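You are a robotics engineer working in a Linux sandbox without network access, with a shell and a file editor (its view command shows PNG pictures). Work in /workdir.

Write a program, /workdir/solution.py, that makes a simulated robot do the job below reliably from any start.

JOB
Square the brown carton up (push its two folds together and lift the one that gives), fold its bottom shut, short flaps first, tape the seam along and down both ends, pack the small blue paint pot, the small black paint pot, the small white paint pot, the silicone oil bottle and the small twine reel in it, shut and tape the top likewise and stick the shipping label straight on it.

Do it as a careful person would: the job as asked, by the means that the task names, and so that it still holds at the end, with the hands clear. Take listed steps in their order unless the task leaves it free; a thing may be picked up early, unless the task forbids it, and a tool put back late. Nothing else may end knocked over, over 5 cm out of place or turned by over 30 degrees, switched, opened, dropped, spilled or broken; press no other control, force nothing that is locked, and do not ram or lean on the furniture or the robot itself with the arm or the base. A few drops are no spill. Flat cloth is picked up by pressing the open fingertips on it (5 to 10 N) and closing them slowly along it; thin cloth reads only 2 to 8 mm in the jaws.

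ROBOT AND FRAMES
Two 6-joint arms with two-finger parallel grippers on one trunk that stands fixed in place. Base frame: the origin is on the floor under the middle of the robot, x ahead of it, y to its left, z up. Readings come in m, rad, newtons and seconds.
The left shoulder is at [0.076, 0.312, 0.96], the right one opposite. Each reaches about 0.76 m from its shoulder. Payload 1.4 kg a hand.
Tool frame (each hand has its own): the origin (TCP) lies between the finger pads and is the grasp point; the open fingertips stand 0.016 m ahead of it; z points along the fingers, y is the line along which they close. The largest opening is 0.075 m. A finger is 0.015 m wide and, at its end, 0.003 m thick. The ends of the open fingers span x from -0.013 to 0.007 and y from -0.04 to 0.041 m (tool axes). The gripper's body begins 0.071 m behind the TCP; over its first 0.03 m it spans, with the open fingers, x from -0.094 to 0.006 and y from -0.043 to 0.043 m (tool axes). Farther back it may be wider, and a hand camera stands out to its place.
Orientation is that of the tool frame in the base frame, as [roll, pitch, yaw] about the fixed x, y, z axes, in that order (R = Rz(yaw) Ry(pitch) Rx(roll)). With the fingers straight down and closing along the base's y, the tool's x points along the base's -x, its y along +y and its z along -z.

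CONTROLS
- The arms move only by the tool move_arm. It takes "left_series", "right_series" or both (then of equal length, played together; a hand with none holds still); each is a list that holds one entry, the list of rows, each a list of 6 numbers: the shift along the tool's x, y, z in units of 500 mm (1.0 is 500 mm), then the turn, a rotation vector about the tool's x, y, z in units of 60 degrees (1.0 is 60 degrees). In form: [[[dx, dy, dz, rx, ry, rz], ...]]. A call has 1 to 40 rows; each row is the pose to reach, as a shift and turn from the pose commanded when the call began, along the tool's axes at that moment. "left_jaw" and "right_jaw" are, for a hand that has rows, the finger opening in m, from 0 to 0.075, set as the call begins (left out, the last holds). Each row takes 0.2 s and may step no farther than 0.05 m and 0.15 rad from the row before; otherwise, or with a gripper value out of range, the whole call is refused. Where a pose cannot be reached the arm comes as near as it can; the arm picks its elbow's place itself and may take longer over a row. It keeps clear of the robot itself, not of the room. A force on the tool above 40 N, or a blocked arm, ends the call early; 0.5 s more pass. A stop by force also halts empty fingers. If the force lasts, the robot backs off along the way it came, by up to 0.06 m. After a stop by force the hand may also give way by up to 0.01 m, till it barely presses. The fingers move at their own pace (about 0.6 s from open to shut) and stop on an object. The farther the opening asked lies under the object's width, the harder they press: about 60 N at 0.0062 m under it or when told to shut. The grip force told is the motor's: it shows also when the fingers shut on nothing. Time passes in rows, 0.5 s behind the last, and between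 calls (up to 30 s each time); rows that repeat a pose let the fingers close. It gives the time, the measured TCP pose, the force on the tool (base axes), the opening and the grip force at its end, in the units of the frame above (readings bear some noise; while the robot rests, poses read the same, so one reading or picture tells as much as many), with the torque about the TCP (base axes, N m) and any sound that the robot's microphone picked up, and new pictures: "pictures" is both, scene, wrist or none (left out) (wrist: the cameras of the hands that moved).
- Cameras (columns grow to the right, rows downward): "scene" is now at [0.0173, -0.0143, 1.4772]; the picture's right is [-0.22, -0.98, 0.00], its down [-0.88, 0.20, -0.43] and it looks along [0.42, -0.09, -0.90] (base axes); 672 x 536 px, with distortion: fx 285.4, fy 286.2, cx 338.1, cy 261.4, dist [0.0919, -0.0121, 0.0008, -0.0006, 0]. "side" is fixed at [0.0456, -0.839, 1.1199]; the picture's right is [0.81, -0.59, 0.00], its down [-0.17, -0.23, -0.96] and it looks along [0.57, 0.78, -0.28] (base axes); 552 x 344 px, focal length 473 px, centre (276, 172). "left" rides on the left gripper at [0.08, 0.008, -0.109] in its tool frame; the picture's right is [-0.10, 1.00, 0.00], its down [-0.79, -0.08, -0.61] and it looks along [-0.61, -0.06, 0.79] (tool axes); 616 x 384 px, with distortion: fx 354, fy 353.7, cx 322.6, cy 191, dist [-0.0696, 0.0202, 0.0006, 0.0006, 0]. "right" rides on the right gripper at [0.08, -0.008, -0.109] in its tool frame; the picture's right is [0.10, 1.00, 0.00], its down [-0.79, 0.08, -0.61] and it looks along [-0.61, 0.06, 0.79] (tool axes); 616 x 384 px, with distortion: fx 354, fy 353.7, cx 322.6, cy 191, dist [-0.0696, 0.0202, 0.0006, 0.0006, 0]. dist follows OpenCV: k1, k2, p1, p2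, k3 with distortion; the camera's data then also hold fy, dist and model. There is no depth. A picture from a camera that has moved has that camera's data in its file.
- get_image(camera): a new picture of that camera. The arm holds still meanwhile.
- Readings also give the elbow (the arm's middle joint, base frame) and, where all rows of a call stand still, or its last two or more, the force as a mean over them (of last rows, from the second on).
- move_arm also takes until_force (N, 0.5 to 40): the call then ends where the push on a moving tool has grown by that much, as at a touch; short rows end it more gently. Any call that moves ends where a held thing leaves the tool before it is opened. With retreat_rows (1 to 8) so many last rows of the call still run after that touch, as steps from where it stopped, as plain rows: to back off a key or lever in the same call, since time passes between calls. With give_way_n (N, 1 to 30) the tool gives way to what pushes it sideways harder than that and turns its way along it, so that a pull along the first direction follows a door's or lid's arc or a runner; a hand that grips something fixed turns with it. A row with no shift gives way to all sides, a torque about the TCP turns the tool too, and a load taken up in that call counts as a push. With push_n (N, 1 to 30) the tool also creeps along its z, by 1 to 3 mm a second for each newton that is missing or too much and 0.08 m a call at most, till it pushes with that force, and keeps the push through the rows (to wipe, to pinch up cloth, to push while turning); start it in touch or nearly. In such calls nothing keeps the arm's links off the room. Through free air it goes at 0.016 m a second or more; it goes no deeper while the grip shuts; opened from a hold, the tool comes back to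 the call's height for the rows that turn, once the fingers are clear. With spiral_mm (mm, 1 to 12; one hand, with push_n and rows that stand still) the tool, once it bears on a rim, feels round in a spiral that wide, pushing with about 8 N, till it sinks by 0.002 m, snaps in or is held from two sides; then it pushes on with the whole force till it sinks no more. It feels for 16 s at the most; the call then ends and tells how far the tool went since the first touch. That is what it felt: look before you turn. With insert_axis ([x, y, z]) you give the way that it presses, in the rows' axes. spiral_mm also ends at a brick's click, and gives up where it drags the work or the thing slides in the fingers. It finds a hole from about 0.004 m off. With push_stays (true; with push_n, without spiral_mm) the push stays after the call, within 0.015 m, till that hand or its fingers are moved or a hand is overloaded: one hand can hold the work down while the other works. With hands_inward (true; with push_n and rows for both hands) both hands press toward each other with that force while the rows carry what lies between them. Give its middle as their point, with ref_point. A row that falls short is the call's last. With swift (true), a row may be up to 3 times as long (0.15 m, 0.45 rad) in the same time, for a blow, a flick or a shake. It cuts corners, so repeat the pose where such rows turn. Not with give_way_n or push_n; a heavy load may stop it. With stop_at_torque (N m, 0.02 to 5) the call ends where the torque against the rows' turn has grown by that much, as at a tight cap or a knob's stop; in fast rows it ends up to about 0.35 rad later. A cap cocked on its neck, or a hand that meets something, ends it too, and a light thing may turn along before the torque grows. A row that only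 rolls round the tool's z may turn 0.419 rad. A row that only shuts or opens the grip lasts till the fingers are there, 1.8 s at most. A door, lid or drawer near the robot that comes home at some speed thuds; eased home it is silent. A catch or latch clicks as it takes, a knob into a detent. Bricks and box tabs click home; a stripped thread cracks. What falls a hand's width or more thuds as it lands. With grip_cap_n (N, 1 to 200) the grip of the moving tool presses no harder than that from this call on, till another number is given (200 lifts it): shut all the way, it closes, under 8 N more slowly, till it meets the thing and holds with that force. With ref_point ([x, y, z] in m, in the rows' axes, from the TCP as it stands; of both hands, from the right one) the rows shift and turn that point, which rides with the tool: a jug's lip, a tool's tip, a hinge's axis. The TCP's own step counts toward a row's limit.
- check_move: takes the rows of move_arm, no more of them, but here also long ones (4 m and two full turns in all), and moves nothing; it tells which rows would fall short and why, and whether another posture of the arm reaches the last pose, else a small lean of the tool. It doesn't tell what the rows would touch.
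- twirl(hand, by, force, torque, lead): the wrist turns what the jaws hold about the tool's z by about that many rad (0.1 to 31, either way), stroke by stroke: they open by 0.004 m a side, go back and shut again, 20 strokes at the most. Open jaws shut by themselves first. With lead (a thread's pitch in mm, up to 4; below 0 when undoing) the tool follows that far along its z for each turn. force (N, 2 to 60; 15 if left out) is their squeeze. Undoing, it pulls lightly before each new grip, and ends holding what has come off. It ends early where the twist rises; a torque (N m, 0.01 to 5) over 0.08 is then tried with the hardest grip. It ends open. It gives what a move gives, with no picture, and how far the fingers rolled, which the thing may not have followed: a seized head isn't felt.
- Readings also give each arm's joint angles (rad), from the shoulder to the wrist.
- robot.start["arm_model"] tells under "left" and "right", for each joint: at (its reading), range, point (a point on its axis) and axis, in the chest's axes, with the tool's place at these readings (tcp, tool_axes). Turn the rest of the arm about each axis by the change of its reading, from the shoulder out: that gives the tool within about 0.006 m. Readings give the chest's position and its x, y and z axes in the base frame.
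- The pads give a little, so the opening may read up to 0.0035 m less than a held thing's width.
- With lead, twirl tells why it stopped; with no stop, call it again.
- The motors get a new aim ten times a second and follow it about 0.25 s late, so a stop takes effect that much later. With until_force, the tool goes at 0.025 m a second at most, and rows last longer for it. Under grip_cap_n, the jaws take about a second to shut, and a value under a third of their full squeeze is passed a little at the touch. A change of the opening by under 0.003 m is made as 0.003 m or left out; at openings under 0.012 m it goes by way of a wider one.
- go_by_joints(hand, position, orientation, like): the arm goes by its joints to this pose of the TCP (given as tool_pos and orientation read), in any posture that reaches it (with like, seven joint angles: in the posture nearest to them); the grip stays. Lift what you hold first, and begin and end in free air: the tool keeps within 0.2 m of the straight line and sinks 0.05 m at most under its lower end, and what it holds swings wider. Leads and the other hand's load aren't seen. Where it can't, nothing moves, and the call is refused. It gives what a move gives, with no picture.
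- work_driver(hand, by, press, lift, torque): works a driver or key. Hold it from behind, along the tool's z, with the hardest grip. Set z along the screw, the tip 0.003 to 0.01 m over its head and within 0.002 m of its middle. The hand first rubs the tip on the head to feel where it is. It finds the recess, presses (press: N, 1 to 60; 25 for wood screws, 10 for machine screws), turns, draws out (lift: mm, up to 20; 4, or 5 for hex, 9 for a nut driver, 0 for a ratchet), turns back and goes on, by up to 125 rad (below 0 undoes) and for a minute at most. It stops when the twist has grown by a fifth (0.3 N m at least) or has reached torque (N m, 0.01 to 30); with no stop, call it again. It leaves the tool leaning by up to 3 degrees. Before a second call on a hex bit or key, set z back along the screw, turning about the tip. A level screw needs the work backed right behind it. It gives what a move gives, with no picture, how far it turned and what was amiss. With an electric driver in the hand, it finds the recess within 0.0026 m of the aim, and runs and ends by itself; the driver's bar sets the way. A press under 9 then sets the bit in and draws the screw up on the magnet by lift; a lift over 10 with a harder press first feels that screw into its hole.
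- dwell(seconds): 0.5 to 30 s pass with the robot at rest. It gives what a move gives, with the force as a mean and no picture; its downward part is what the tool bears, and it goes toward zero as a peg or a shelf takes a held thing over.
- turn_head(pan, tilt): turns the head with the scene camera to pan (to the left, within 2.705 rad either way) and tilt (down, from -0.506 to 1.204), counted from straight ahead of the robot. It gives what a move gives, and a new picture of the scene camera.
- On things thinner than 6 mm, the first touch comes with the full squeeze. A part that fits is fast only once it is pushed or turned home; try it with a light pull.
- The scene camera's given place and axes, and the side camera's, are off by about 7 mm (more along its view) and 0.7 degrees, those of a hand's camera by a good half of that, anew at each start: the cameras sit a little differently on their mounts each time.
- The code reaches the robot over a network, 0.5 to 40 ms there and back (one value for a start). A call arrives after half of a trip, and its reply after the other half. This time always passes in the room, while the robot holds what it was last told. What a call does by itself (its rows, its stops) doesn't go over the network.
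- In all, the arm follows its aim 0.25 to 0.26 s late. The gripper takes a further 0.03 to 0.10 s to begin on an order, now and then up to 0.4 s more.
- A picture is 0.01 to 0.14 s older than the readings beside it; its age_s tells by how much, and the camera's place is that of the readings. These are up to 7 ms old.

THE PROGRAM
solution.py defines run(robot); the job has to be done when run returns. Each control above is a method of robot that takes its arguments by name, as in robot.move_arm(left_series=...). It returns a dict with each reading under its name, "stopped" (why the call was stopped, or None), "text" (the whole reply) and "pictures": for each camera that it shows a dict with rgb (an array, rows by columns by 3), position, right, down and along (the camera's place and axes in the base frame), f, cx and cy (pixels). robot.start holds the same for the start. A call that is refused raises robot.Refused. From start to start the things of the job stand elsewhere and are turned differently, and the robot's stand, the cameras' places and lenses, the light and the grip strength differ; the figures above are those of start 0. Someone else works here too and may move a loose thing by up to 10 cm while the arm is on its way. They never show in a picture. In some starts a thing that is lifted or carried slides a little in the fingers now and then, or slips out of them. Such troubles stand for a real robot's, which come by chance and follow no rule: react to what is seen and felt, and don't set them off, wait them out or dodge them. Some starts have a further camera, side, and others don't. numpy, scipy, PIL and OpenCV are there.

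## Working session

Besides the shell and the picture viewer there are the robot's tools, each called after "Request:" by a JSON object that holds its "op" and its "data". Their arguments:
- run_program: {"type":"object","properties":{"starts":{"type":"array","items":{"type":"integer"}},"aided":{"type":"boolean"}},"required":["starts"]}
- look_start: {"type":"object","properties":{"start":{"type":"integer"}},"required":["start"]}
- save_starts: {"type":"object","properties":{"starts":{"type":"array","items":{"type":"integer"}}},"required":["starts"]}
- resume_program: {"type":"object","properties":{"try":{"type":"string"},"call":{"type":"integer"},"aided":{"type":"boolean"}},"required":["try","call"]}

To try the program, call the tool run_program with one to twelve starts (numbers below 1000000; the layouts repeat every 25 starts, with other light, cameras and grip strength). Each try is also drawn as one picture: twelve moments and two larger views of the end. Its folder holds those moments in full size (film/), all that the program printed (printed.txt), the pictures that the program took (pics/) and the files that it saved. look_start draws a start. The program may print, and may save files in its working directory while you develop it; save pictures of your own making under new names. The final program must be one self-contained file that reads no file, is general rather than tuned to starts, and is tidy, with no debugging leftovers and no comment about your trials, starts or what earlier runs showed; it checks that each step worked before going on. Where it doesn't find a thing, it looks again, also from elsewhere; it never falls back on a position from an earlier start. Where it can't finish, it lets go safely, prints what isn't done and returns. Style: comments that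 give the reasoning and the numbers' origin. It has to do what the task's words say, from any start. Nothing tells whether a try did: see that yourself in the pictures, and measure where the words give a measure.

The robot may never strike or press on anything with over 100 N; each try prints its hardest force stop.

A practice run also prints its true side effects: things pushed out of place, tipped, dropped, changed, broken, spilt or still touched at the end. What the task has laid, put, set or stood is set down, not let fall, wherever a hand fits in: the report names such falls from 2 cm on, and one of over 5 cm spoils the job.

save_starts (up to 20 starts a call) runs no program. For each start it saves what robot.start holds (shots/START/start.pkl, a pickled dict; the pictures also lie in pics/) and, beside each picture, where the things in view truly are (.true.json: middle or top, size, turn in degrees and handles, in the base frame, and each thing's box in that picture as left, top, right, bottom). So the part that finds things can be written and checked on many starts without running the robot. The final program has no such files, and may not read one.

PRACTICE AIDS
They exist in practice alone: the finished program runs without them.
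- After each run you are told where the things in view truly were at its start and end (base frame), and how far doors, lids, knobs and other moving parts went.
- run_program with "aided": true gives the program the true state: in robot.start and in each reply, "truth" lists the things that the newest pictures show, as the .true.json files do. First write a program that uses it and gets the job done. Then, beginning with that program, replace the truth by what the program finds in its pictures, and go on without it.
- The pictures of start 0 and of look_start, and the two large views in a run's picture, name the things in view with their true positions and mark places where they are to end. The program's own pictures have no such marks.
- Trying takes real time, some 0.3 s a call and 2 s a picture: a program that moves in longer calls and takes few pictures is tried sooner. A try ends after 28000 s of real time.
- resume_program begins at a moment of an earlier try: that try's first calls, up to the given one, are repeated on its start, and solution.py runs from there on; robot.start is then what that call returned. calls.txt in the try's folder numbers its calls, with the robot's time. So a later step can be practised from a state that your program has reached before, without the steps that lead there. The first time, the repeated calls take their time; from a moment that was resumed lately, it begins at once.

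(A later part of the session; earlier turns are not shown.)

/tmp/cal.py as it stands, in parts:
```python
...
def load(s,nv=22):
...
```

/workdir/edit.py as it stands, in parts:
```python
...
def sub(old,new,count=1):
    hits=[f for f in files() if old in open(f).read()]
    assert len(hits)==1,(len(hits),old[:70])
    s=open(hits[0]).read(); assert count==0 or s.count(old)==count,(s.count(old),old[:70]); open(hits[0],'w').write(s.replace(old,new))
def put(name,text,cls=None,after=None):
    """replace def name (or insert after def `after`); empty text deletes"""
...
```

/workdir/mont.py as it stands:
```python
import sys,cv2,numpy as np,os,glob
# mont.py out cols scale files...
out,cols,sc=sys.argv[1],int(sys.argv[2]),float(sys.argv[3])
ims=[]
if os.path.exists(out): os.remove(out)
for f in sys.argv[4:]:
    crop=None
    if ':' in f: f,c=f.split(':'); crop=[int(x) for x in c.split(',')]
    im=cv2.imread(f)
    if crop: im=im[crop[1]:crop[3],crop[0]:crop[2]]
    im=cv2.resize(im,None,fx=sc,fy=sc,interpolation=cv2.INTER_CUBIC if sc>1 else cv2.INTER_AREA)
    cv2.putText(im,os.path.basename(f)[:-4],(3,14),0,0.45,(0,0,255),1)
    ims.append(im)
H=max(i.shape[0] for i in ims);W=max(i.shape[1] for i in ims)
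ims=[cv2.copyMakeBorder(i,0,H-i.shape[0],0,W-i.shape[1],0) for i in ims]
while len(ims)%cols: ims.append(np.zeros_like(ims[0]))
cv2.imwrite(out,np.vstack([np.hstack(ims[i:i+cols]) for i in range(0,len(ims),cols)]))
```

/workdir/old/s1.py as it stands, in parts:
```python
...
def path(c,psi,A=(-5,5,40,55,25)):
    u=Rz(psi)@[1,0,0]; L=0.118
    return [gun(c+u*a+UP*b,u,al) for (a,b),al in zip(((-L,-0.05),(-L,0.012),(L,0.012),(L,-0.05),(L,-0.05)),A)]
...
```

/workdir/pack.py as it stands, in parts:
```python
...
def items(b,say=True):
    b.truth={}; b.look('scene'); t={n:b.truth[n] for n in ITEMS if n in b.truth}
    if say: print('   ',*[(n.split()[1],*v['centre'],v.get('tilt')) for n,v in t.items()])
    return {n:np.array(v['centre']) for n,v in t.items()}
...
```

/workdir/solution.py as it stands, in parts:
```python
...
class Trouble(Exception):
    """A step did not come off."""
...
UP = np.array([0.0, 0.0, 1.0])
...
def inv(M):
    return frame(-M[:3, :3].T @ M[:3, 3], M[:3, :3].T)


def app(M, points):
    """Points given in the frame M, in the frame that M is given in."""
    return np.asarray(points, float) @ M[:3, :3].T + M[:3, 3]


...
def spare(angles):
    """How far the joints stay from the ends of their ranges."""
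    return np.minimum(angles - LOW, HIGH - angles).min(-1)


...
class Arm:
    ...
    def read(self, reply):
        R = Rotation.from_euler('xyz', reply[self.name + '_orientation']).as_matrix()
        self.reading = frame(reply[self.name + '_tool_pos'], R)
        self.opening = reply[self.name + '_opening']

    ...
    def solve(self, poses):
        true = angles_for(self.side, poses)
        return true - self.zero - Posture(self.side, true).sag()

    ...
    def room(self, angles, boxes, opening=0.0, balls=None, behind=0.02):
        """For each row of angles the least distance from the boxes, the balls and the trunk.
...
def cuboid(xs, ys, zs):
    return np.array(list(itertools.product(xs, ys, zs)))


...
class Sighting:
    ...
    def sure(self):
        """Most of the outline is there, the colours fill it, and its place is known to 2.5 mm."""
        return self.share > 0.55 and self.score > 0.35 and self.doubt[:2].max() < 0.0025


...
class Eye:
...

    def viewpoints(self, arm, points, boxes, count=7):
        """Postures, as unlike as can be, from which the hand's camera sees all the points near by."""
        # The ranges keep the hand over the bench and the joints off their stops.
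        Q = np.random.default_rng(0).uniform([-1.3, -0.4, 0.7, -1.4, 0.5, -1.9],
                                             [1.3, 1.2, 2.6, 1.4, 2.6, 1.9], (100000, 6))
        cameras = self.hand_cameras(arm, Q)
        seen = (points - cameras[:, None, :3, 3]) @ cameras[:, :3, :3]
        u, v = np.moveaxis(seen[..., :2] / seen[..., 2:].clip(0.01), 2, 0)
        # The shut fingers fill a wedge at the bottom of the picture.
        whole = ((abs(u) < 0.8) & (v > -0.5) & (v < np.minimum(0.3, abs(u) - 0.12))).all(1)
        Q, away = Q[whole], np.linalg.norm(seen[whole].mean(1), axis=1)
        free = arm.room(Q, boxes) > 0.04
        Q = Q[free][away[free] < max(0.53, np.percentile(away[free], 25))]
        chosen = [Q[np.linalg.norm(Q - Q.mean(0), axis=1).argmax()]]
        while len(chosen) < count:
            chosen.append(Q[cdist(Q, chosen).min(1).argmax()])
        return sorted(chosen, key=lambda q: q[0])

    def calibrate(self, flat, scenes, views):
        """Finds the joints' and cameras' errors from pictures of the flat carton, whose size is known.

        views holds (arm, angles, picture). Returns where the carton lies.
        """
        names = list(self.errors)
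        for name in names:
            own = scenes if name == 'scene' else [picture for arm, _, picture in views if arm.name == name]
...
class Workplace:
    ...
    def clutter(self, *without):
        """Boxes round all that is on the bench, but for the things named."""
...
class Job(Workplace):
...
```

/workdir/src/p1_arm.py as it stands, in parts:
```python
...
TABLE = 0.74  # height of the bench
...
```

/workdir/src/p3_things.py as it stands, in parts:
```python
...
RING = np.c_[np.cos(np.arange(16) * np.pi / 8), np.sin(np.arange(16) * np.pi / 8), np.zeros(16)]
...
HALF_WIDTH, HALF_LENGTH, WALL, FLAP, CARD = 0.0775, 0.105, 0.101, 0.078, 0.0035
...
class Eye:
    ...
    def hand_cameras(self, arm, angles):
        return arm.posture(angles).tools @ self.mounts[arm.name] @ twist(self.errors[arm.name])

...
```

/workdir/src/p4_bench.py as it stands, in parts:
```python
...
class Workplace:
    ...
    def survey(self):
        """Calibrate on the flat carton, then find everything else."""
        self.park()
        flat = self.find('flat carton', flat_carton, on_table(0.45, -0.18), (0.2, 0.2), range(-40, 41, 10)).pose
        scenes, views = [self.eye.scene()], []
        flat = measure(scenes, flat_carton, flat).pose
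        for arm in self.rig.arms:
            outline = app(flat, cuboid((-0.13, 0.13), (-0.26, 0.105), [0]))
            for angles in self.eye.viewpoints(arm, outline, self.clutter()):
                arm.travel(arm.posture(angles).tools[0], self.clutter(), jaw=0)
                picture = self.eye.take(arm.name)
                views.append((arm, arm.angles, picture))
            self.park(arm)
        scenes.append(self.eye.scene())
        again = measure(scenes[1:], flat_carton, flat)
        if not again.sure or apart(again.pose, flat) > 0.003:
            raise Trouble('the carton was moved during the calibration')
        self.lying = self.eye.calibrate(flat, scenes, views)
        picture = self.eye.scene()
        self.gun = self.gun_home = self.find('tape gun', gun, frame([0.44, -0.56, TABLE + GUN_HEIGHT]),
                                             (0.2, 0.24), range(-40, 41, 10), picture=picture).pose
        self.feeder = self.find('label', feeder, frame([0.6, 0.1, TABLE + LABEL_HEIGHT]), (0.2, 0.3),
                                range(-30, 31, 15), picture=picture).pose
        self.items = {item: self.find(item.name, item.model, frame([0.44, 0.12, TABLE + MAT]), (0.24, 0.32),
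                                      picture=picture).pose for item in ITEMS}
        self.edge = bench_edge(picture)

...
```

```bash
cd /workdir && cat src/dev.py build.py edit.py d2.sh; ls
```

```text
import sys,os,glob,pickle,traceback,time as _time
np.set_printoptions(precision=3,suppress=True,linewidth=220)
class D: n=0; truth={}; new={}; job=None; t=0; k=0; reply={}; pic=0
_call=Rig.call
def call(self,control,**a):
    D.n+=1; r=_call(self,control,**a); D.t=r.get('time',D.t); D.reply=r
    if control in('get_image','turn_head'): D.new={t['name']:t for t in r.get('truth') or []}; D.truth.update(D.new)
    for k in r:
        if k.startswith(('left hand','right hand')): print('    SHORT',D.n,k,str(r[k])[:80])
    if r.get('heard') and not set(str(r['heard']).replace(',',' ').split())<= {'rip'} and VERBOSE: print('    heard',D.n,r['heard'])
    return r
Rig.call=call
def overlay(p,parts,out=200,zoom=1.5):
    uv=p.project(np.concatenate([a for a,_ in parts])).clip(-200,900); u,v=(uv.min(0)+uv.max(0))/2; k=out/max(np.ptp(uv,axis=0).max()*zoom,50)
    A=np.array([[k,0,out/2-k*u],[0,k,out/2-k*v]]); rgb=p.rgb[:,:,::-1].copy(); rgb[p.hidden]=rgb[p.hidden]//2+np.uint8([60,0,0]); im=cv2.warpAffine(rgb,A,(out,out),flags=cv2.INTER_CUBIC)
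    for P,c in parts: cv2.polylines(im,[cv2.convexHull(((p.project(P)*k+A[:,2]).clip(-4000,4000)*16).astype(np.int32))],1,(0,255,0) if c else (255,0,255),1,16,4)
    return im
def keep(p,parts,tag):
    D.k+=1; im=overlay(p,parts,260); cv2.putText(im,f'{D.n} {tag}',(2,12),0,0.4,(0,255,255)); cv2.imwrite(f'o{D.n:04d}_{D.k:03d}.jpg',im)
def flaps():
    return ' '.join(f"{n.split()[2][0]}{n.split()[3][0]}={v['now']:.0f}" for n,v in sorted(D.new.items(),key=lambda x:x[0].split()[::-1]) if 'now' in v and abs(v['now'])>1 and n.split()[2:]not in(['back','wall'],['right','wall']))
def check(what,seen,p,model):
    M=seen.pose; e=''; t=D.new
    try:
        if 'carton' in what:
            c=D.job.carton
            if c is None: v=t['brown carton']; e=((M[:2,3]-v['centre'][:2])*1000).round(),round(wrapped(yaw_of(M)-v['yaw']-90,180))
            else:
                P={n.split()[2]:np.array(v['pivot']) for n,v in t.items() if n.endswith('flap')}; a,b=('left','right') if 'left' in P and 'right' in P else ('front','back'); e=((M[:3,3]-(P[a]+P[b])/2)[:2]*1000).round()
        elif 'gun' in what: v=t['red tape gun']; e=((M[:3,3]-v['handles'][0])*1000).round(),round(wrapped(yaw_of(M)-v['yaw'],180))
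        elif 'label' in what: v=t['shipping label']; e=((M[:3,3]-v['centre'])*1000).round(),round(wrapped(yaw_of(M)-v['yaw']-90,180))
        else: v=[x for n,x in t.items() if what in n][0]; e=((M[:2,3]-v['centre'][:2])*1000).round(),v['tilt']
    except (KeyError,IndexError): pass
    print(f'   {D.n} {"see" if seen.sure else "UNSURE"} {what}',M[:2,3],round(yaw_of(M)),*([seen.shape.round()] if len(seen.shape) else []),f'{seen.share:.2f} {seen.score:.2f} {seen.doubt[:2].max()*1000:.1f}','e',*(e if isinstance(e,tuple) else [e]),flaps() if 'carton' in what else '')
    keep(p,model(M,*seen.shape),what)
    if not seen.sure or KEEP: p.layers={}; pickle.dump((p.__dict__,what,M,seen.shape,t),open(f'see{D.n:04d}_{D.k:03d}.pkl','wb'))
def check_held(x,share,pics,G,G0):
    v=D.truth.get('red tape gun'); print(f'   {D.n} held',(x[:3]*1000).round(),np.degrees(x[3:]).round(1),round(share,2),'roller moved',((app(G,ROLLER)-app(G0,ROLLER))*1000).round(),v and ('e',((G[:3,3]-v['handles'][0])*1000).round(),((app(G,[0.093,0.019,0])-v['centre'])*1000).round()))
    for p in pics: keep(p,gun(G),'held')
def trace(tag,C,look=True):
    if not VERBOSE: return
    j=D.job; s=''
    for a in j.rig.arms:
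        if apart(a.pose,PARKED[a.name])>0.1: s+=f' {a.name[0]} {(app(inv(C)@a.pose,TIP)*1000).round()} o{a.opening*1000:.0f} F{np.round(D.reply.get(a.name+"_ft_force",ZERO))}'
    if look and VERBOSE>1: j.rig.call('get_image',camera='scene'); s+=' '+flaps()
    print(f'    {D.n} {tag}{s}')
def pack_(o):
    if isinstance(o,Item): return ('Item',ITEMS.index(o))
    if isinstance(o,(Rig,Eye,Arm)): return ('skip',)
    if isinstance(o,dict): return ('dict',[(pack_(k),pack_(v)) for k,v in o.items()])
    if isinstance(o,list): return ('list',[pack_(v) for v in o])
    if type(o).__name__ in('Standing','Load'): return ('obj',type(o).__name__,pack_(o.__dict__))
    return ('v',o)
def unpack_(o):
    if o[0]=='Item': return ITEMS[o[1]]
    if o[0]=='dict': return {unpack_(k):unpack_(v) for k,v in o[1] if v[0]!='skip'}
    if o[0]=='list': return [unpack_(v) for v in o[1]]
    if o[0]=='obj': x=object.__new__(globals()[o[1]]); x.__dict__.update(unpack_(o[2])); return x
    return o[1]
def parts_(j): return [j,j.left,j.right,j.eye]
def run(robot):
    sys.stdout=open('out.txt','w',buffering=1); t=robot.start['time']; first=0; t0=_time.time()
    if t>0:
        for f in sorted(glob.glob('/workdir/runs/*/ck*.pkl'))[::-1]:
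            c=pickle.load(open(f,'rb'))
            if abs(c['t']-t)<0.3 and np.allclose(c['tool'],robot.start['right_tool_pos']+robot.start['left_tool_pos'],atol=0.0005): break
        else: print('NO CHECKPOINT'); return
        robot.start=dict(robot.start,pictures=pickle.load(open('/workdir/shots/0/start.pkl','rb'))['pictures'])
    j=D.job=Job(robot)
    if t>0:
        for o,s in zip(parts_(j),c['state']): o.__dict__.update(unpack_(s))
        names=[n for n,_ in j.steps()]; first=names.index(c['name']) if c['name'] in names else c['i']; D.n=c['n']; print('resumed',f)
    for i,(name,step) in enumerate(j.steps()):
        if i<first: continue
        print(f'== {D.n} t{D.t:.0f} ({_time.time()-t0:.0f}s) {name}')
        if i: pickle.dump(dict(t=D.t,n=D.n,i=i,name=name,tool=list(j.right.reading[:3,3])+list(j.left.reading[:3,3]),state=[pack_(o.__dict__) for o in parts_(j)]),open(f'ck{i:02d}.pkl','wb'))
        if name==STOP: break
        try: j.attempt(step) if RETRY else step()
        except Trouble as e: print('FAILED',D.n,e,[f'{f.name}:{f.lineno}' for f in traceback.extract_tb(e.__traceback__)][1:]); break
        except Exception: print(traceback.format_exc()); break
    else: print(f'== {D.n} t{D.t:.0f} ({_time.time()-t0:.0f}s) DONE')
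"""build.py final | build.py [VERBOSE=1] [STOP='name'] [RETRY=1] [KEEP=1]"""
import sys,glob,re
text='\n'.join(re.sub(r'^from p\d\w+ import \*  #dev\n','',open(f).read()) for f in sorted(glob.glob('/workdir/src/p[0-9]*.py')))
if sys.argv[1:]==['final']: text=''.join(l for l in text.splitlines(True) if not l.rstrip().endswith('#dev'))
else: text+='\nVERBOSE=0; STOP=None; RETRY=0; KEEP=0\n'+'\n'.join(sys.argv[1:])+'\n'+open('/workdir/src/dev.py').read()
open('/workdir/solution.py','w').write(text); compile(text,'solution.py','exec'); print(len(text.splitlines()),'lines')
"""helpers for editing the sources"""
import re,glob
def files(): return sorted(glob.glob('/workdir/src/*.py'))
def sub(old,new,count=1):
    hits=[f for f in files() if old in open(f).read()]
    assert len(hits)==1,(len(hits),old[:70])
    s=open(hits[0]).read(); assert count==0 or s.count(old)==count,(s.count(old),old[:70]); open(hits[0],'w').write(s.replace(old,new))
def put(name,text,cls=None,after=None):
    """replace def name (or insert after def `after`); empty text deletes"""
    hits=[]
    for f in files():
        if f.endswith('dev.py'): continue
        s=open(f).read(); a=s.find(f'class {cls}') if cls else 0
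        if a<0: continue
        ind='    ' if (text.startswith(' ') or cls or not text) else ''
        m=re.compile(rf'^(?:{ind}@\w+\n)?{ind}def {after or name}\(',re.M).search(s,a)
        if m:
            e=re.compile(rf'\n\n+(?= {{0,{len(ind)}}}[^ \n])|\n*\Z').search(s,m.end()); hits.append((f,s,m.start(),e))
    assert len(hits)==1,(name,len(hits))
    f,s,a,e=hits[0]; text=text.strip('\n'); gap='\n\n' if text.startswith(' ') else '\n\n\n'
    if after: s=s[:e.start()]+gap+text+s[e.start():]
    elif text: s=s[:a]+text+s[e.start():]
    else: s=s[:a]+s[e.end():]
    open(f,'w').write(s)
#!/bin/bash
# dry runs split over two processes
A=(); B=(); i=0; for s in "$@"; do if (( i++ % 2 )); then B+=($s); else A+=($s); fi; done
cd /workdir; export OMP_NUM_THREADS=1; python dry.py ${A[@]} > /tmp/a.txt 2>&1 & python dry.py ${B[@]} > /tmp/b.txt 2>&1; wait; cat /tmp/a.txt /tmp/b.txt | sed "s/np.float64//g; s/array//g; s/'//g"
__pycache__
body.pkl
build.py
c1.py
c2.py
c3.py
c4.py
cal15.pkl
cal18.pkl
cal3.pkl
crop.py
d2.sh
dry.py
dryhook.py
edit.py
eye.py
fold.py
g.npy
geo.py
kin.py
label.py
lay.py
layouts.pkl
lib.py
ln.pkl
logs.py
m2.sh
mont.py
o.sh
old
pack.py
pics
plan.py
runs
shots
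solution.py
src
start0
survey.py
tape.py
turn.py
v
vis.py
```

```bash
cd /workdir && python build.py VERBOSE=1 && cat o.sh m2.sh dry.py dryhook.py crop.py
```

```text
1481 lines
#!/bin/bash
# o.sh [lines] [cam cols scale]
cd /workdir; R=$(ls -d runs/* | tail -1); echo $R; cat $R/out.txt | sed 's/[a-z]*f=-\?0.[0-9]* //g; s/  */ /g' | cut -c1-190 | head -${1:-30}; grep -A6 Traceback $R/printed.txt | tail -5
[ -n "$2" ] && python3 mont.py v/m.png ${3:-4} ${4:-0.7} $R/pics/*$2.png
true
#!/bin/bash
# out.txt + last n side crops + last picture of a wrist camera
cd /workdir; R=$(ls -d runs/* | tail -1); cat $R/out.txt; python3 crop.py ${1:-4} 150 40 420 320 0.9 ${1:-4}; python3 - <<EE
import cv2,glob,numpy as np
a=cv2.imread('v/m.png'); F=sorted(glob.glob('$R/pics/*${2:-left}.png'))
if F: b=cv2.imread(F[-1]); b=cv2.resize(b,(int(616*a.shape[0]/384),a.shape[0])); cv2.imwrite('v/m.png',np.hstack([a,b]))
EE
"""dry run on the 25 layouts: ideal arms, things are where they are expected"""
import sys,pickle,os,traceback; sys.path.insert(0,'/workdir/src')
import numpy as np,lay
L=pickle.load(open('/workdir/layouts.pkl','rb')); src=open('/workdir/solution.py').read(); S={'__name__':'sol'}; exec(compile(src,'solution.py','exec'),S); globals().update({k:v for k,v in S.items() if k[0]!='_'})
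S['check']=S['check_held']=S['trace']=lambda *a,**k:None
class Fake:
    class Refused(Exception): pass
    def __init__(s,n): s.start=pickle.load(open(f'/workdir/shots/{n}/start.pkl','rb'))
def send(self,rows,jaw,options):
    for arm,tools in rows.items():
        arm.sent=tools[-1]; q=arm.ordered; arm.reading=Posture(arm.side,q).tools[0]
        if jaw is not None: arm.opening=jaw
        Q=angles_for(arm.side,tools); Q=Q-arm.__dict__.get("ahead",0); fr=[f for f in traceback.extract_stack() if f.filename=='solution.py']; where=[f'{f.name}:{f.lineno}' for f in fr if f.name not in('play','go','lead','travel','grip')][-1]
        skip=('carton','handle','gun',*ITEMS) if 'gun' in where else ('carton',*([job.item] if getattr(job,'item',0) else []))
        c=arm.room(Q,job.clutter(*skip),arm.opening,behind=0).min(); o=arm.room(Q,[],arm.opening,arm.other.balls()).min()
        if c<0.005: warn.setdefault(where+' room',[]).append(round(c*1000))
        elif o<-0.02: warn.setdefault(where+' other',[]).append(round(o*1000))
Rig.send=send
_target=Arm.target
def target(self,pose,push=ZERO,part=TIP,lag=0.0):
    q=_target(self,pose,push,part,lag); a=np.degrees(np.linalg.norm(turn_between(pose,self.posture(q-lag-self.give(self.solve(pose)[0].clip(LOW,HIGH),push,part)).tools[0])))
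    self.ahead=self.give(self.solve(pose)[0].clip(LOW,HIGH),push,part)
    if a>8:
        where=[f'{f.name}:{f.lineno}' for f in traceback.extract_stack() if f.filename=='solution.py' and f.name not in('play','go','lead','travel','grip','<listcomp>','<dictcomp>')][-1]; warn.setdefault(where+' lean',[]).append(-round(a))
    return q
Arm.target=target; Arm.lag=lambda s,cap:np.zeros(6); Arm.angles=property(lambda s:s.ordered-s.give(s.ordered))
def grip(self,jaw,force=None):
    f=traceback.extract_stack()[-2].name; self.opening=jaw or (0.021 if 'gun' in f else job.item.held if getattr(job,'item',0) else 0.003); return self.opening
Arm.grip=grip
Workplace.track=lambda self,what,model,pose,turns=(0,),shape=(),*a,**k:Sighting(pose,np.array(shape,float),ZERO,1,1)
Workplace.see_gun_in_hand=lambda s:None; Workplace.feel_gun=lambda s:None
for n in map(int,sys.argv[1:]):
    o=L[n]; job=Job(Fake(n)); warn={}; p=Picture.__new__(Picture); p.__dict__.update(o['pic'].__dict__); p.layers={'bench':np.ones(p.shape,np.float32)}; job.eye.scene=lambda *a:p; job.eye.take=lambda *a:p
    job.edge=o['edge']; job.lying=o['flat']; job.feeder=o['feeder']; job.items=dict(zip(ITEMS,o['items']))
    job.gun=job.gun_home=frame([job.edge+0.14,min(a[:,1].min() for a,_ in flat_carton(job.lying))-0.14,0.769],Rz(-6))
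    print('#',n,end=' ')
    if os.path.exists('/workdir/dryhook.py'): exec(open('/workdir/dryhook.py').read())
    for name,step in job.steps()[1:]:
        try: step()
        except Trouble as e: print('  FAILED',name,e,[f'{f.name}:{f.lineno}' for f in traceback.extract_tb(e.__traceback__)][1:]); break
    print('   ',{k:min(v) for k,v in warn.items()})
import cv2,glob,sys,numpy as np
# crop.py n x0 y0 x1 y1 scale [cols] [cam]
R=sorted(glob.glob('runs/*'))[-1]; n,x0,y0,x1,y1=map(int,sys.argv[1:6]); s=float(sys.argv[6]); cols=int(sys.argv[7]) if len(sys.argv)>7 else n
F=sorted(glob.glob(R+'/pics/*%s.png'%(sys.argv[8] if len(sys.argv)>8 else 'side')),key=lambda s:int(s.split('/')[-1].split('_')[0]))[-n:]
I=[cv2.resize(cv2.imread(f)[y0:y1,x0:x1],None,fx=s,fy=s,interpolation=cv2.INTER_CUBIC) for f in F]
while len(I)%cols: I.append(I[0]*0)
cv2.imwrite('v/m.png',np.vstack([np.hstack(I[i:i+cols]) for i in range(0,len(I),cols)]))
print(open(R+'/calls.txt').read().split('\n')[-2][:30])
```

Request:
{"op": "run_program", "data": {"starts": [0,15], "aided": true}}

```text
start 0: the program ran to its end; ended at 47 s after 36 calls; force stops 0; side effects: none; picture: runs/072_start0/film.png
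truly, at the start (base frame, m): brown carton middle [0.503, -0.131, 0.742], turned -96.0 degrees; small blue paint pot middle [0.487, 0.254, 0.776], turned -89.0 degrees; brown carton inside top [0.459, -0.126, 0.821], turned -96.0 degrees; small black paint pot middle [0.499, 0.177, 0.776], turned -81.0 degrees; small white paint pot middle [0.512, 0.1, 0.776], turned -73.0 degrees; silicone oil bottle middle [0.413, 0.209, 0.783], turned -81.0 degrees; small twine reel middle [0.428, 0.12, 0.772], turned 99.0 degrees; shipping label middle [0.621, 0.033, 0.815], turned -87.0 degrees; brown carton left bottom flap middle [0.42, -0.095, 0.748], turned to 0.0 degrees (shut 90.0, open 0.0); brown carton front bottom flap middle [0.414, -0.122, 0.742], turned to 0.0 degrees (shut 90.0, open 0.0); brown carton back bottom flap middle [0.397, -0.276, 0.751], turned to 0.0 degrees (shut 90.0, open 0.0); brown carton left wall middle [0.506, -0.104, 0.748], turned to 2.0 degrees (shut 90.0, open 0.0); brown carton right bottom flap middle [0.398, -0.303, 0.744], turned to -0.0 degrees (shut 90.0, open 0.0); brown carton back wall middle [0.487, -0.285, 0.751], turned to 178.0 degrees (shut 90.0, open 0.0); brown carton right wall middle [0.484, -0.313, 0.744], turned to 2.0 degrees (shut 90.0, open 0.0); brown carton left top flap middle [0.592, -0.113, 0.748], turned to 0.0 degrees (shut 90.0, open 0.0)
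truly, at the end (base frame, m): brown carton middle [0.503, -0.131, 0.742], turned -96.0 degrees; small blue paint pot middle [0.487, 0.254, 0.776], turned -89.0 degrees; brown carton inside top [0.459, -0.126, 0.821], turned -96.0 degrees; small black paint pot middle [0.499, 0.177, 0.776], turned -81.0 degrees; small white paint pot middle [0.512, 0.1, 0.776], turned -73.0 degrees; silicone oil bottle middle [0.413, 0.209, 0.783], turned -81.0 degrees; small twine reel middle [0.428, 0.12, 0.772], turned 99.0 degrees; shipping label middle [0.621, 0.033, 0.815], turned -87.0 degrees; red tape gun middle [0.53, -0.583, 0.769], turned -4.0 degrees; brown carton right bottom flap middle [0.398, -0.303, 0.744], turned to -0.0 degrees (shut 90.0, open 0.0); brown carton back bottom flap middle [0.397, -0.276, 0.751], turned to 0.0 degrees (shut 90.0, open 0.0)
truly, parts that move: brown carton left bottom flap turns from 90 (shut) to 0 (open) degrees: 0 at the start, 0 to 0 on the way, 0 at the end; brown carton front bottom flap turns from 90 (shut) to 0 (open) degrees: 0 at the start, 0 to 0 on the way, 0 at the end; brown carton back bottom flap turns from 90 (shut) to 0 (open) degrees: 0 at the start, 0 to 0 on the way, 0 at the end; brown carton left wall turns from 90 (shut) to 0 (open) degrees: 2 at the start, 2 to 2 on the way, 2 at the end; brown carton right bottom flap turns from 90 (shut) to 0 (open) degrees: -0 at the start, -0 to -0 on the way, -0 at the end; brown carton back wall turns from 90 (shut) to 0 (open) degrees: 178 at the start, 178 to 178 on the way, 178 at the end; brown carton right wall turns from 90 (shut) to 0 (open) degrees: 2 at the start, 2 to 2 on the way, 2 at the end; brown carton left top flap turns from 90 (shut) to 0 (open) degrees: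 0 at the start, 0 to 0 on the way, 0 at the end

start 15: the program ran to its end; ended at 91 s after 60 calls; force stops 0; side effects: none; picture: runs/072_start15/film.png
truly, at the start (base frame, m): brown carton middle [0.475, -0.122, 0.742], turned -90.0 degrees; small blue paint pot middle [0.383, 0.095, 0.776], turned 95.0 degrees; brown carton inside top [0.43, -0.122, 0.821], turned -90.0 degrees; small black paint pot middle [0.366, 0.171, 0.776], turned 103.0 degrees; small white paint pot middle [0.349, 0.247, 0.776], turned 111.0 degrees; silicone oil bottle middle [0.454, 0.144, 0.783], turned 103.0 degrees; small twine reel middle [0.434, 0.232, 0.772], turned -77.0 degrees; shipping label middle [0.589, 0.14, 0.815], turned -90.0 degrees; brown carton left bottom flap middle [0.389, -0.094, 0.748], turned to 0.0 degrees (shut 90.0, open 0.0); brown carton front bottom flap middle [0.385, -0.122, 0.742], turned to 0.0 degrees (shut 90.0, open 0.0); brown carton left wall middle [0.475, -0.094, 0.748], turned to 2.0 degrees (shut 90.0, open 0.0); brown carton back bottom flap middle [0.385, -0.277, 0.751], turned to 0.0 degrees (shut 90.0, open 0.0); brown carton right bottom flap middle [0.389, -0.305, 0.744], turned to -0.0 degrees (shut 90.0, open 0.0); brown carton back wall middle [0.475, -0.277, 0.751], turned to 178.0 degrees (shut 90.0, open 0.0); brown carton right wall middle [0.475, -0.305, 0.744], turned to 2.0 degrees (shut 90.0, open 0.0); brown carton left top flap middle [0.561, -0.094, 0.748], turned to 0.0 degrees (shut 90.0, open 0.0)
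truly, at the end (base frame, m): brown carton middle [0.475, -0.122, 0.742], turned -90.0 degrees; small blue paint pot middle [0.383, 0.095, 0.776], turned 95.0 degrees; brown carton inside top [0.43, -0.122, 0.821], turned -90.0 degrees; small black paint pot middle [0.366, 0.171, 0.776], turned 103.0 degrees; small white paint pot middle [0.349, 0.247, 0.776], turned 111.0 degrees; silicone oil bottle middle [0.454, 0.144, 0.783], turned 103.0 degrees; small twine reel middle [0.434, 0.232, 0.772], turned -77.0 degrees; shipping label middle [0.589, 0.14, 0.815], turned -90.0 degrees; red tape gun middle [0.329, -0.733, 0.769], turned -1.0 degrees; brown carton right bottom flap middle [0.389, -0.305, 0.744], turned to -0.0 degrees (shut 90.0, open 0.0); brown carton back bottom flap middle [0.385, -0.277, 0.751], turned to 0.0 degrees (shut 90.0, open 0.0)
truly, parts that move: brown carton left bottom flap turns from 90 (shut) to 0 (open) degrees: 0 at the start, 0 to 0 on the way, 0 at the end; brown carton front bottom flap turns from 90 (shut) to 0 (open) degrees: 0 at the start, 0 to 0 on the way, 0 at the end; brown carton left wall turns from 90 (shut) to 0 (open) degrees: 2 at the start, 2 to 2 on the way, 2 at the end; brown carton back bottom flap turns from 90 (shut) to 0 (open) degrees: 0 at the start, 0 to 0 on the way, 0 at the end; brown carton right bottom flap turns from 90 (shut) to 0 (open) degrees: -0 at the start, -0 to -0 on the way, -0 at the end; brown carton back wall turns from 90 (shut) to 0 (open) degrees: 178 at the start, 178 to 178 on the way, 178 at the end; brown carton right wall turns from 90 (shut) to 0 (open) degrees: 2 at the start, 2 to 2 on the way, 2 at the end; brown carton left top flap turns from 90 (shut) to 0 (open) degrees: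 0 at the start, 0 to 0 on the way, 0 at the end
```

```bash
cd /workdir && cat > o.sh <<'E'
#!/bin/bash
# o.sh [tail lines] : out.txt of all the runs of the last batch
cd /workdir; B=$(ls -d runs/* | tail -1 | sed 's/_.*//'); for R in ${B}_*; do echo "# $R"; cat $R/out.txt | sed 's/  */ /g; s/\. / /g; s/\.\]/]/g; s/\[ /[/g; s/ \]/]/g' | cut -c1-200 | tail -${1:-30}; grep -A6 Traceback $R/printed.txt | tail -5; done; true
E
./o.sh 40
```

```text
# runs/072_start0
== 0 t0 (0s) find the things
 4 see flat carton [0.499 -0.133] -6 1.00 0.94 0.6 e [-4 -2] 0 
 calibration 0.58 [-4 -3 3] [-1.5 0.5 0.1 2.1 -0.5 1.7 -0.3 0 -0.6 0.2 -2.2 0.3]
FAILED 36 the pictures of the flat carton do not agree ['survey:1143', 'calibrate:985']
# runs/072_start15
== 0 t0 (0s) find the things
 4 see flat carton [0.473 -0.127] -1 1.00 0.94 0.6 e [-2 -5] -1 
 calibration 0.87 [-1 -5 9] [-2 0.6 -0.6 3.5 -2.1 1 2 1.2 -1.7 -0.1 4.2 4.9]
 37 see tape gun [0.419 -0.528] 1 1.00 0.87 0.9 e [7 -1 0] 1 
 37 see label [0.583 0.142] 0 0.76 0.67 1.1 e [-6 2 0] 0 
 37 see blue paint pot [0.378 0.094] 0 1.00 0.92 1.4 e [-5 -1] 0 
 37 see black paint pot [0.359 0.169] 0 1.00 0.85 1.4 e [-7 -2] 0 
 37 see white paint pot [0.342 0.244] 0 1.00 0.88 1.2 e [-7 -3] 0 
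 37 see twine reel [0.427 0.231] 0 0.71 0.73 1.1 e [-7 -1] 0 
 37 see oil bottle [0.451 0.145] 0 0.94 0.62 1.8 e [-3 1] 0 
== 37 t51 (49s) make room
 39 see tape gun [0.42 -0.528] 1 0.99 0.87 0.9 e [8 -1 0] 1 
 41 see tape gun [0.414 -0.528] 1 0.71 0.59 0.8 e [2 -1 0] 1 
 55 UNSURE tape gun [0.246 -0.754] -1 0.99 0.73 2.8 e [11 -5 0] 0 
 55 UNSURE tape gun [0.246 -0.754] -1 0.99 0.73 2.8 e [11 -5 0] 0 
 56 UNSURE tape gun [0.246 -0.754] -1 0.98 0.73 2.8 e [11 -5 0] 0 
 58 UNSURE tape gun [0.246 -0.765] 1 0.48 0.26 8.6 e [11 -16 0] 2 
 60 UNSURE tape gun [0.249 -0.771] 9 0.99 0.61 7.6 e [14 -22 0] 10 
FAILED 60 the tape gun is not to be seen ['make_room:1261', 'move_gun:1280', 'track:1099', 'find:1089']
```

```bash
cd /workdir && ls runs/072_start0 runs/072_start0/pics | head -60 | tr '\n' ' '; head -c 600 runs/072_start0/calls.txt; python3 mont.py v/m.png 4 0.45 $(ls runs/072_start0/pics/*left.png runs/072_start0/pics/*right.png | grep -v 000_)
```

```text
runs/072_start0: calls.txt film film.png o0004_001.jpg out.txt pics printed.txt solution.py  runs/072_start0/pics: 000_left.json 000_left.png 000_right.json 000_right.png 000_scene.json 000_scene.png 000_side.json 000_side.png 004_scene.json 004_scene.png 005_scene.json 005_scene.png 006_scene.json 006_scene.png 009_left.json 009_left.png 011_left.json 011_left.png 013_left.json 013_left.png 016_left.json 016_left.png 018_left.json 018_left.png 020_left.json 020_left.png 023_left.json 023_left.png 027_right.json 027_right.png 030_right.json 030_right.png 032_right.json 032_right.png 034_right.json 034_right.png 036_right.json 036_right.png 038_right.json 038_right.png 041_right.json 041_right.png 043_scene.json 043_scene.png 1 2.0 s move_arm
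2 5.1 s move_arm
3 6.2 s turn_head
4 6.2 s get_image
5 8.8 s get_image
6 13.9 s move_arm
7 13.9 s get_image
8 16.0 s move_arm
9 16.0 s get_image
10 17.8 s move_arm
11 17.8 s get_image
12 20.7 s move_arm
13 20.7 s get_image
14 22.3 s move_arm
15 22.3 s get_image
16 25.1 s move_arm
17 25.1 s get_image
18 27.8 s move_arm
19 27.8 s get_image
20 33.4 s move_arm
21 36.9 s move_arm
22 36.9 s get_image
23 38.9 s move_arm
24 38.9 s get_image
25 39.6 s move_arm
26 39.6 s get_image
27 40.4 s move_arm
28 40.4 s get_image
29 41.9 s move_arm
30 41.9 s get_image
31 43.1 s move_arm
32 43.1 s 
```

View /workdir/v/m.png

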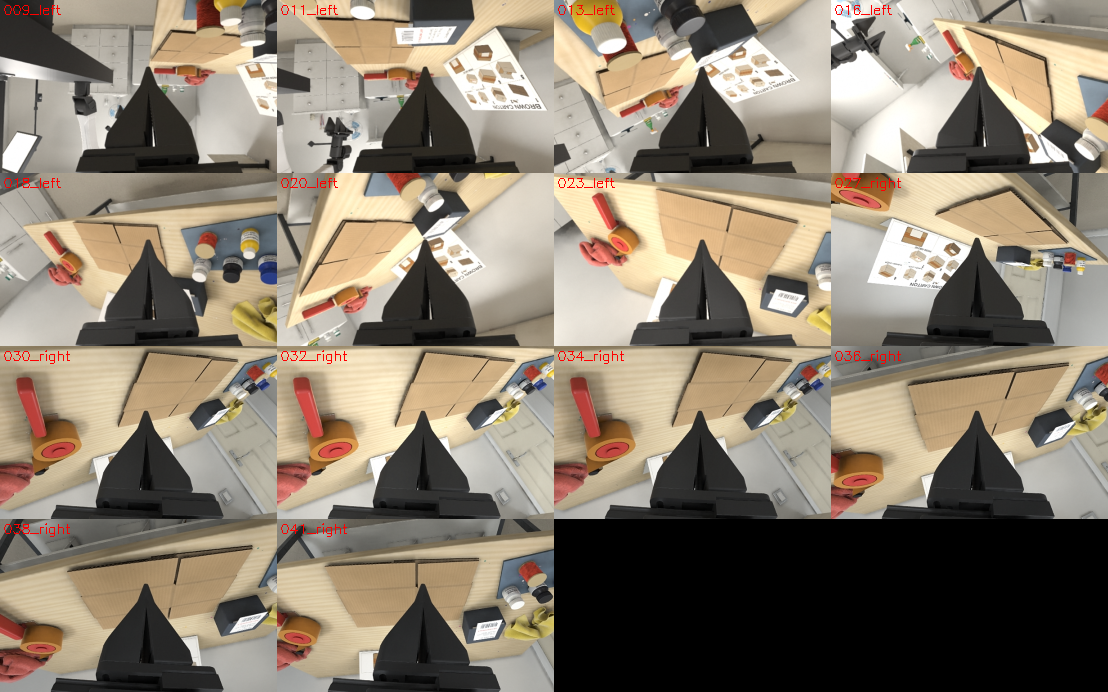

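```bash
cd /workdir && python - <<'E'
from edit import *
put('viewpoints','''
    def viewpoints(self, arm, points, boxes, count=7):
        """Postures, as unlike as can be, from which the hand's camera sees all the points near by."""
        dice, tries = np.random.default_rng(0), 30000
        # Steeper than 40 degrees, the camera looks over the things that stand beside the points.
        turns = Rotation.from_euler('ZYZ', dice.uniform([0, 130, 0], [360, 180, 360], (tries, 3)), degrees=True)
        cameras = np.tile(np.eye(4), (tries, 1, 1))
        cameras[:, :3, 3] = points.mean(0) - turns.apply(UP) * dice.uniform(0.3, 0.55, (tries, 1))
        # It is aimed below them, because the shut fingers fill a wedge at the bottom of its picture.
        aside = Rotation.from_euler('XY', dice.uniform([-20, -15], [0, 15], (tries, 2)), degrees=True)
        cameras[:, :3, :3] = (turns * aside).as_matrix()
        seen = (points - cameras[:, None, :3, 3]) @ cameras[:, :3, :3]
        u, v = np.moveaxis(seen[..., :2] / seen[..., 2:].clip(0.01), 2, 0)
        whole = ((abs(u) < 0.8) & (v > -0.5) & (v < np.minimum(0.3, abs(u) - 0.05))).all(1)
        Q = arm.solve(cameras[whole] @ inv(self.mounts[arm.name]))
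        Q = Q[spare(Q) > 0.12]
        Q = Q[arm.room(Q, boxes) > 0.04]
        self.candidates = len(Q)  #dev
        if len(Q) < count:
            raise Trouble(f'the {arm.name} camera cannot be brought over the carton')
        chosen = [Q[np.linalg.norm(Q - Q.mean(0), axis=1).argmax()]]
        while len(chosen) < count:
            chosen.append(Q[cdist(Q, chosen).min(1).argmax()])
        return sorted(chosen, key=lambda q: q[0])
''',cls='Eye')
sub("its place is known to 2.5 mm","its place is known to 4 mm")
sub("self.doubt[:2].max() < 0.0025","self.doubt[:2].max() < 0.004")
E
python build.py && cat > /tmp/t.py <<'E'
import sys,pickle; sys.path.insert(0,'/workdir/src'); sys.path.insert(0,'/workdir')
import numpy as np,lay,time
S={'__name__':'sol'}; exec(open('/workdir/solution.py').read(),S); globals().update({k:v for k,v in S.items() if k[0]!='_'})
L=pickle.load(open('/workdir/layouts.pkl','rb'))
class Fake:
    def __init__(s,n): s.start=pickle.load(open(f'/workdir/shots/{n}/start.pkl','rb'))
j=Job(Fake(0))
for n in range(25):
    flat=L[n]['flat']; o=app(flat,cuboid((-0.13,0.13),(-0.26,0.105),[0])); s=f'{n} {flat[:2,3]}'
    for a in j.rig.arms:
        try: Q=np.array(j.eye.viewpoints(a,o,j.clutter())); s+=f' {j.eye.candidates} {np.ptp(Q,axis=0).round(1)}'
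        except Trouble as e: s+=f' FAIL{j.eye.candidates}'
    print(s)
E
python /tmp/t.py
```

```text
1487 lines
0 [ 0.503 -0.131] 7 [0.7 0.3 0.3 0.4 1.4 3.3] 22 [1.7 0.9 0.7 0.5 1.5 3. ]
1 [ 0.472 -0.127] 14 [0.6 0.5 0.8 1.  1.3 3.3] 24 [1.9 0.9 0.9 0.6 1.5 2.7]
2 [ 0.496 -0.286] FAIL2 24 [2.4 1.  0.7 0.7 2.3 3.6]
3 [ 0.37  -0.211] 14 [0.8 0.6 0.8 0.7 1.6 3.7] FAIL3
4 [ 0.463 -0.193] 9 [0.8 0.8 1.  0.9 1.6 3.5] 30 [1.8 0.9 1.4 0.9 1.8 2.8]
5 [ 0.443 -0.266] FAIL5 15 [1.4 1.2 0.6 0.6 1.3 2.7]
6 [ 0.406 -0.089] 19 [1.2 0.9 0.9 0.7 1.9 3.7] 10 [1.  0.6 0.4 0.4 0.4 1.5]
7 [ 0.468 -0.215] 7 [0.4 0.4 0.6 0.7 1.  3. ] 27 [1.9 0.9 1.  0.6 1.5 3. ]
8 [ 0.448 -0.087] 12 [0.7 0.7 1.1 0.7 1.4 2.8] 19 [1.4 0.8 0.7 0.5 1.3 3.2]
9 [ 0.49  -0.247] FAIL4 21 [2.  1.2 0.9 0.4 2.  3.6]
10 [ 0.441 -0.098] 12 [1.1 0.7 0.9 0.8 1.9 3.6] 20 [1.7 1.  0.6 0.6 1.5 2.9]
11 [ 0.435 -0.218] 8 [0.7 0.5 0.7 1.1 1.6 3.6] 13 [1.7 1.  0.6 0.5 1.4 2.1]
12 [ 0.477 -0.166] 8 [0.5 0.5 0.6 0.4 0.8 0.6] 25 [1.4 1.1 0.7 0.5 1.2 3. ]
13 [ 0.408 -0.153] 12 [0.4 0.6 1.1 0.8 0.9 3. ] 13 [1.9 0.7 0.6 0.6 1.2 2.6]
14 [ 0.512 -0.195] 8 [0.7 0.7 1.3 1.1 1.6 2.8] 25 [1.6 1.  1.2 0.7 1.7 2.7]
15 [ 0.475 -0.122] 7 [0.4 0.5 0.7 0.4 1.1 2.8] 19 [1.4 0.9 0.6 0.2 1.3 3. ]
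16 [ 0.449 -0.087] 10 [0.6 0.5 0.4 0.4 1.  0.9] 41 [1.5 1.2 0.9 0.2 1.4 3.7]
17 [ 0.516 -0.23 ] FAIL4 22 [2.3 0.7 0.9 0.7 2.3 3. ]
18 [ 0.511 -0.14 ] 7 [0.7 0.3 0.8 1.  1.6 3.2] 19 [1.4 0.9 0.4 0.4 1.4 2.9]
19 [ 0.449 -0.279] FAIL4 16 [2.  1.2 1.  0.7 1.5 3.2]
20 [ 0.473 -0.225] FAIL1 36 [1.7 0.9 0.8 0.7 1.4 3.4]
21 [ 0.48 -0.1 ] 7 [0.6 0.4 0.7 0.6 1.4 2.7] 20 [1.2 0.9 0.7 0.5 1.3 3.1]
22 [ 0.506 -0.07 ] 16 [0.7 0.7 1.1 1.  1.4 3.1] 18 [1.8 0.8 1.1 0.3 2.1 3.7]
23 [ 0.525 -0.172] 9 [0.6 0.4 1.  1.  1.3 3.2] 22 [1.4 1.2 0.8 0.4 1.8 2.6]
24 [ 0.525 -0.172] 9 [0.6 0.4 1.  1.  1.3 3.2] 22 [1.4 1.2 0.8 0.4 1.8 2.6]
```

```bash
cd /workdir && python - <<'E'
from edit import *
put('viewpoints','''
    def viewpoints(self, arm, points, boxes, count=7):
        """Postures, as unlike as can be, from which the hand's camera sees most of the points."""
        # The ranges keep the hand over the bench and the joints off their stops.
        Q = np.random.default_rng(0).uniform([-1.3, -0.4, 0.6, -1.4, 0.3, -1.9],
                                             [1.5, 1.2, 2.6, 1.4, 2.8, 1.9], (100000, 6))
        cameras = self.hand_cameras(arm, Q)
        seen = (points - cameras[:, None, :3, 3]) @ cameras[:, :3, :3]
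        u, v = np.moveaxis(seen[..., :2] / seen[..., 2:].clip(0.01), 2, 0)
        # The shut fingers fill a wedge at the bottom of the picture.
        share = ((abs(u) < 0.8) & (v > -0.48) & (v < np.minimum(0.35, abs(u) - 0.1))).mean(1)
        # From 33 degrees up, the camera looks over the things that stand beside the points.
        away = np.linalg.norm(seen.mean(1), axis=1)
        good = (share > 0.8) & (away < 0.58) & (cameras[:, 2, 3] - TABLE > 0.55 * away)
        Q = Q[good][arm.room(Q[good], boxes) > 0.04]
        self.candidates = len(Q)  #dev
        if len(Q) < count:
            raise Trouble(f'the {arm.name} camera cannot be brought over the carton')
        chosen = [Q[np.linalg.norm(Q - Q.mean(0), axis=1).argmax()]]
        while len(chosen) < count:
            chosen.append(Q[cdist(Q, chosen).min(1).argmax()])
        return sorted(chosen, key=lambda q: q[0])
''',cls='Eye')
sub("outline = app(flat, cuboid((-0.13, 0.13), (-0.26, 0.105), [0]))","outline = app(flat, RING * [0.14, 0.2, 0] + [0, -HALF_WIDTH, 0])")
E
python build.py && sed -i 's/o=app(flat,cuboid((-0.13,0.13),(-0.26,0.105),\[0\]))/o=app(flat, RING * [0.14, 0.2, 0] + [0, -HALF_WIDTH, 0])/; s/for n in range(25)/for n in (0,2,3,5,6,9,17,19,20,22)/' /tmp/t.py && time python /tmp/t.py
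```

```text
1485 lines
0 [ 0.503 -0.131] 51 [1.  0.9 1.4 1.3 2.1 3.6] 49 [2.3 0.9 1.1 0.2 2.  3.6]
2 [ 0.496 -0.286] 32 [0.8 1.  1.3 1.7 2.  3.7] 55 [2.1 1.2 1.3 1.3 2.2 3.4]
3 [ 0.37  -0.211] 43 [0.8 0.7 1.7 1.2 1.7 3.6] 17 [2.4 0.5 0.6 0.4 1.8 3.7]
5 [ 0.443 -0.266] 34 [0.7 1.1 1.4 2.1 1.9 3.7] 32 [2.4 1.2 1.1 1.  2.2 3.5]
6 [ 0.406 -0.089] 47 [1.2 1.  1.5 1.6 1.7 3.1] 21 [1.4 0.6 1.3 0.7 0.9 3.6]
9 [ 0.49  -0.247] 32 [0.9 0.7 1.8 2.2 2.  3.6] 41 [2.1 1.3 1.5 0.8 2.2 3.6]
17 [ 0.516 -0.23 ] 34 [0.7 0.8 1.7 1.8 1.6 3.5] 59 [2.  1.1 1.7 0.7 2.3 3.5]
19 [ 0.449 -0.279] 22 [0.6 0.5 1.2 1.7 1.9 3.4] 33 [2.5 1.2 1.2 1.  2.2 3.3]
20 [ 0.473 -0.225] 36 [0.8 0.9 1.4 1.4 1.9 3.7] 24 [2.4 1.1 0.7 0.5 2.1 3.5]
22 [ 0.506 -0.07 ] 57 [0.8 0.8 1.7 1.5 1.6 3.3] 62 [2.1 1.3 1.5 0.6 2.3 3.5]
real	0m9.382s
user	0m8.339s
sys	0m1.184s
```

```bash
cd /workdir && sed -i 's/(100000, 6))/(200000, 6))/' src/p3_things.py && python build.py VERBOSE=1
```

```text
1485 lines
```

Request:
{"op": "run_program", "data": {"starts": [0], "aided": true}}

```text
start 0: the program ran to its end; ended at 77 s after 36 calls; force stops 0; side effects: none; picture: runs/073_start0/film.png
truly, at the start (base frame, m): brown carton middle [0.503, -0.131, 0.742], turned -96.0 degrees; small blue paint pot middle [0.487, 0.254, 0.776], turned -89.0 degrees; brown carton inside top [0.459, -0.126, 0.821], turned -96.0 degrees; small black paint pot middle [0.499, 0.177, 0.776], turned -81.0 degrees; small white paint pot middle [0.512, 0.1, 0.776], turned -73.0 degrees; silicone oil bottle middle [0.413, 0.209, 0.783], turned -81.0 degrees; small twine reel middle [0.428, 0.12, 0.772], turned 99.0 degrees; shipping label middle [0.621, 0.033, 0.815], turned -87.0 degrees; brown carton left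 bottom flap middle [0.42, -0.095, 0.748], turned to 0.0 degrees (shut 90.0, open 0.0); brown carton front bottom flap middle [0.414, -0.122, 0.742], turned to 0.0 degrees (shut 90.0, open 0.0); brown carton back bottom flap middle [0.397, -0.276, 0.751], turned to 0.0 degrees (shut 90.0, open 0.0); brown carton left wall middle [0.506, -0.104, 0.748], turned to 2.0 degrees (shut 90.0, open 0.0); brown carton right bottom flap middle [0.398, -0.303, 0.744], turned to -0.0 degrees (shut 90.0, open 0.0); brown carton back wall middle [0.487, -0.285, 0.751], turned to 178.0 degrees (shut 90.0, open 0.0); brown carton right wall middle [0.484, -0.313, 0.744], turned to 2.0 degrees (shut 90.0, open 0.0); brown carton left top flap middle [0.592, -0.113, 0.748], turned to 0.0 degrees (shut 90.0, open 0.0)
truly, at the end (base frame, m): brown carton middle [0.503, -0.131, 0.742], turned -96.0 degrees; small blue paint pot middle [0.487, 0.254, 0.776], turned -89.0 degrees; brown carton inside top [0.459, -0.126, 0.821], turned -96.0 degrees; small black paint pot middle [0.499, 0.177, 0.776], turned -81.0 degrees; small white paint pot middle [0.512, 0.1, 0.776], turned -73.0 degrees; silicone oil bottle middle [0.413, 0.209, 0.783], turned -81.0 degrees; small twine reel middle [0.428, 0.12, 0.772], turned 99.0 degrees; shipping label middle [0.621, 0.033, 0.815], turned -87.0 degrees; red tape gun middle [0.53, -0.583, 0.769], turned -4.0 degrees; brown carton right bottom flap middle [0.398, -0.303, 0.744], turned to -0.0 degrees (shut 90.0, open 0.0); brown carton back bottom flap middle [0.397, -0.276, 0.751], turned to 0.0 degrees (shut 90.0, open 0.0)
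truly, parts that move: brown carton left bottom flap turns from 90 (shut) to 0 (open) degrees: 0 at the start, 0 to 0 on the way, 0 at the end; brown carton front bottom flap turns from 90 (shut) to 0 (open) degrees: 0 at the start, 0 to 0 on the way, 0 at the end; brown carton back bottom flap turns from 90 (shut) to 0 (open) degrees: 0 at the start, 0 to 0 on the way, 0 at the end; brown carton left wall turns from 90 (shut) to 0 (open) degrees: 2 at the start, 2 to 2 on the way, 2 at the end; brown carton right bottom flap turns from 90 (shut) to 0 (open) degrees: -0 at the start, -0 to -0 on the way, -0 at the end; brown carton back wall turns from 90 (shut) to 0 (open) degrees: 178 at the start, 178 to 178 on the way, 178 at the end; brown carton right wall turns from 90 (shut) to 0 (open) degrees: 2 at the start, 2 to 2 on the way, 2 at the end; brown carton left top flap turns from 90 (shut) to 0 (open) degrees: 0 at the start, 0 to 0 on the way, 0 at the end
```

```bash
cd /workdir && ./o.sh 60
```

```text
# runs/073_start0
== 0 t0 (0s) find the things
 4 see flat carton [0.499 -0.132] -6 1.00 0.94 0.6 e [-4 -1] 0 
 calibration 0.58 [-6 -2 2] [-0.7 0.5 0.9 0.9 1.3 3 -0.5 -0.5 -0.2 0.2 -2.3 0.3]
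FAILED 36 the pictures of the flat carton do not agree ['survey:1147', 'calibrate:989']
```

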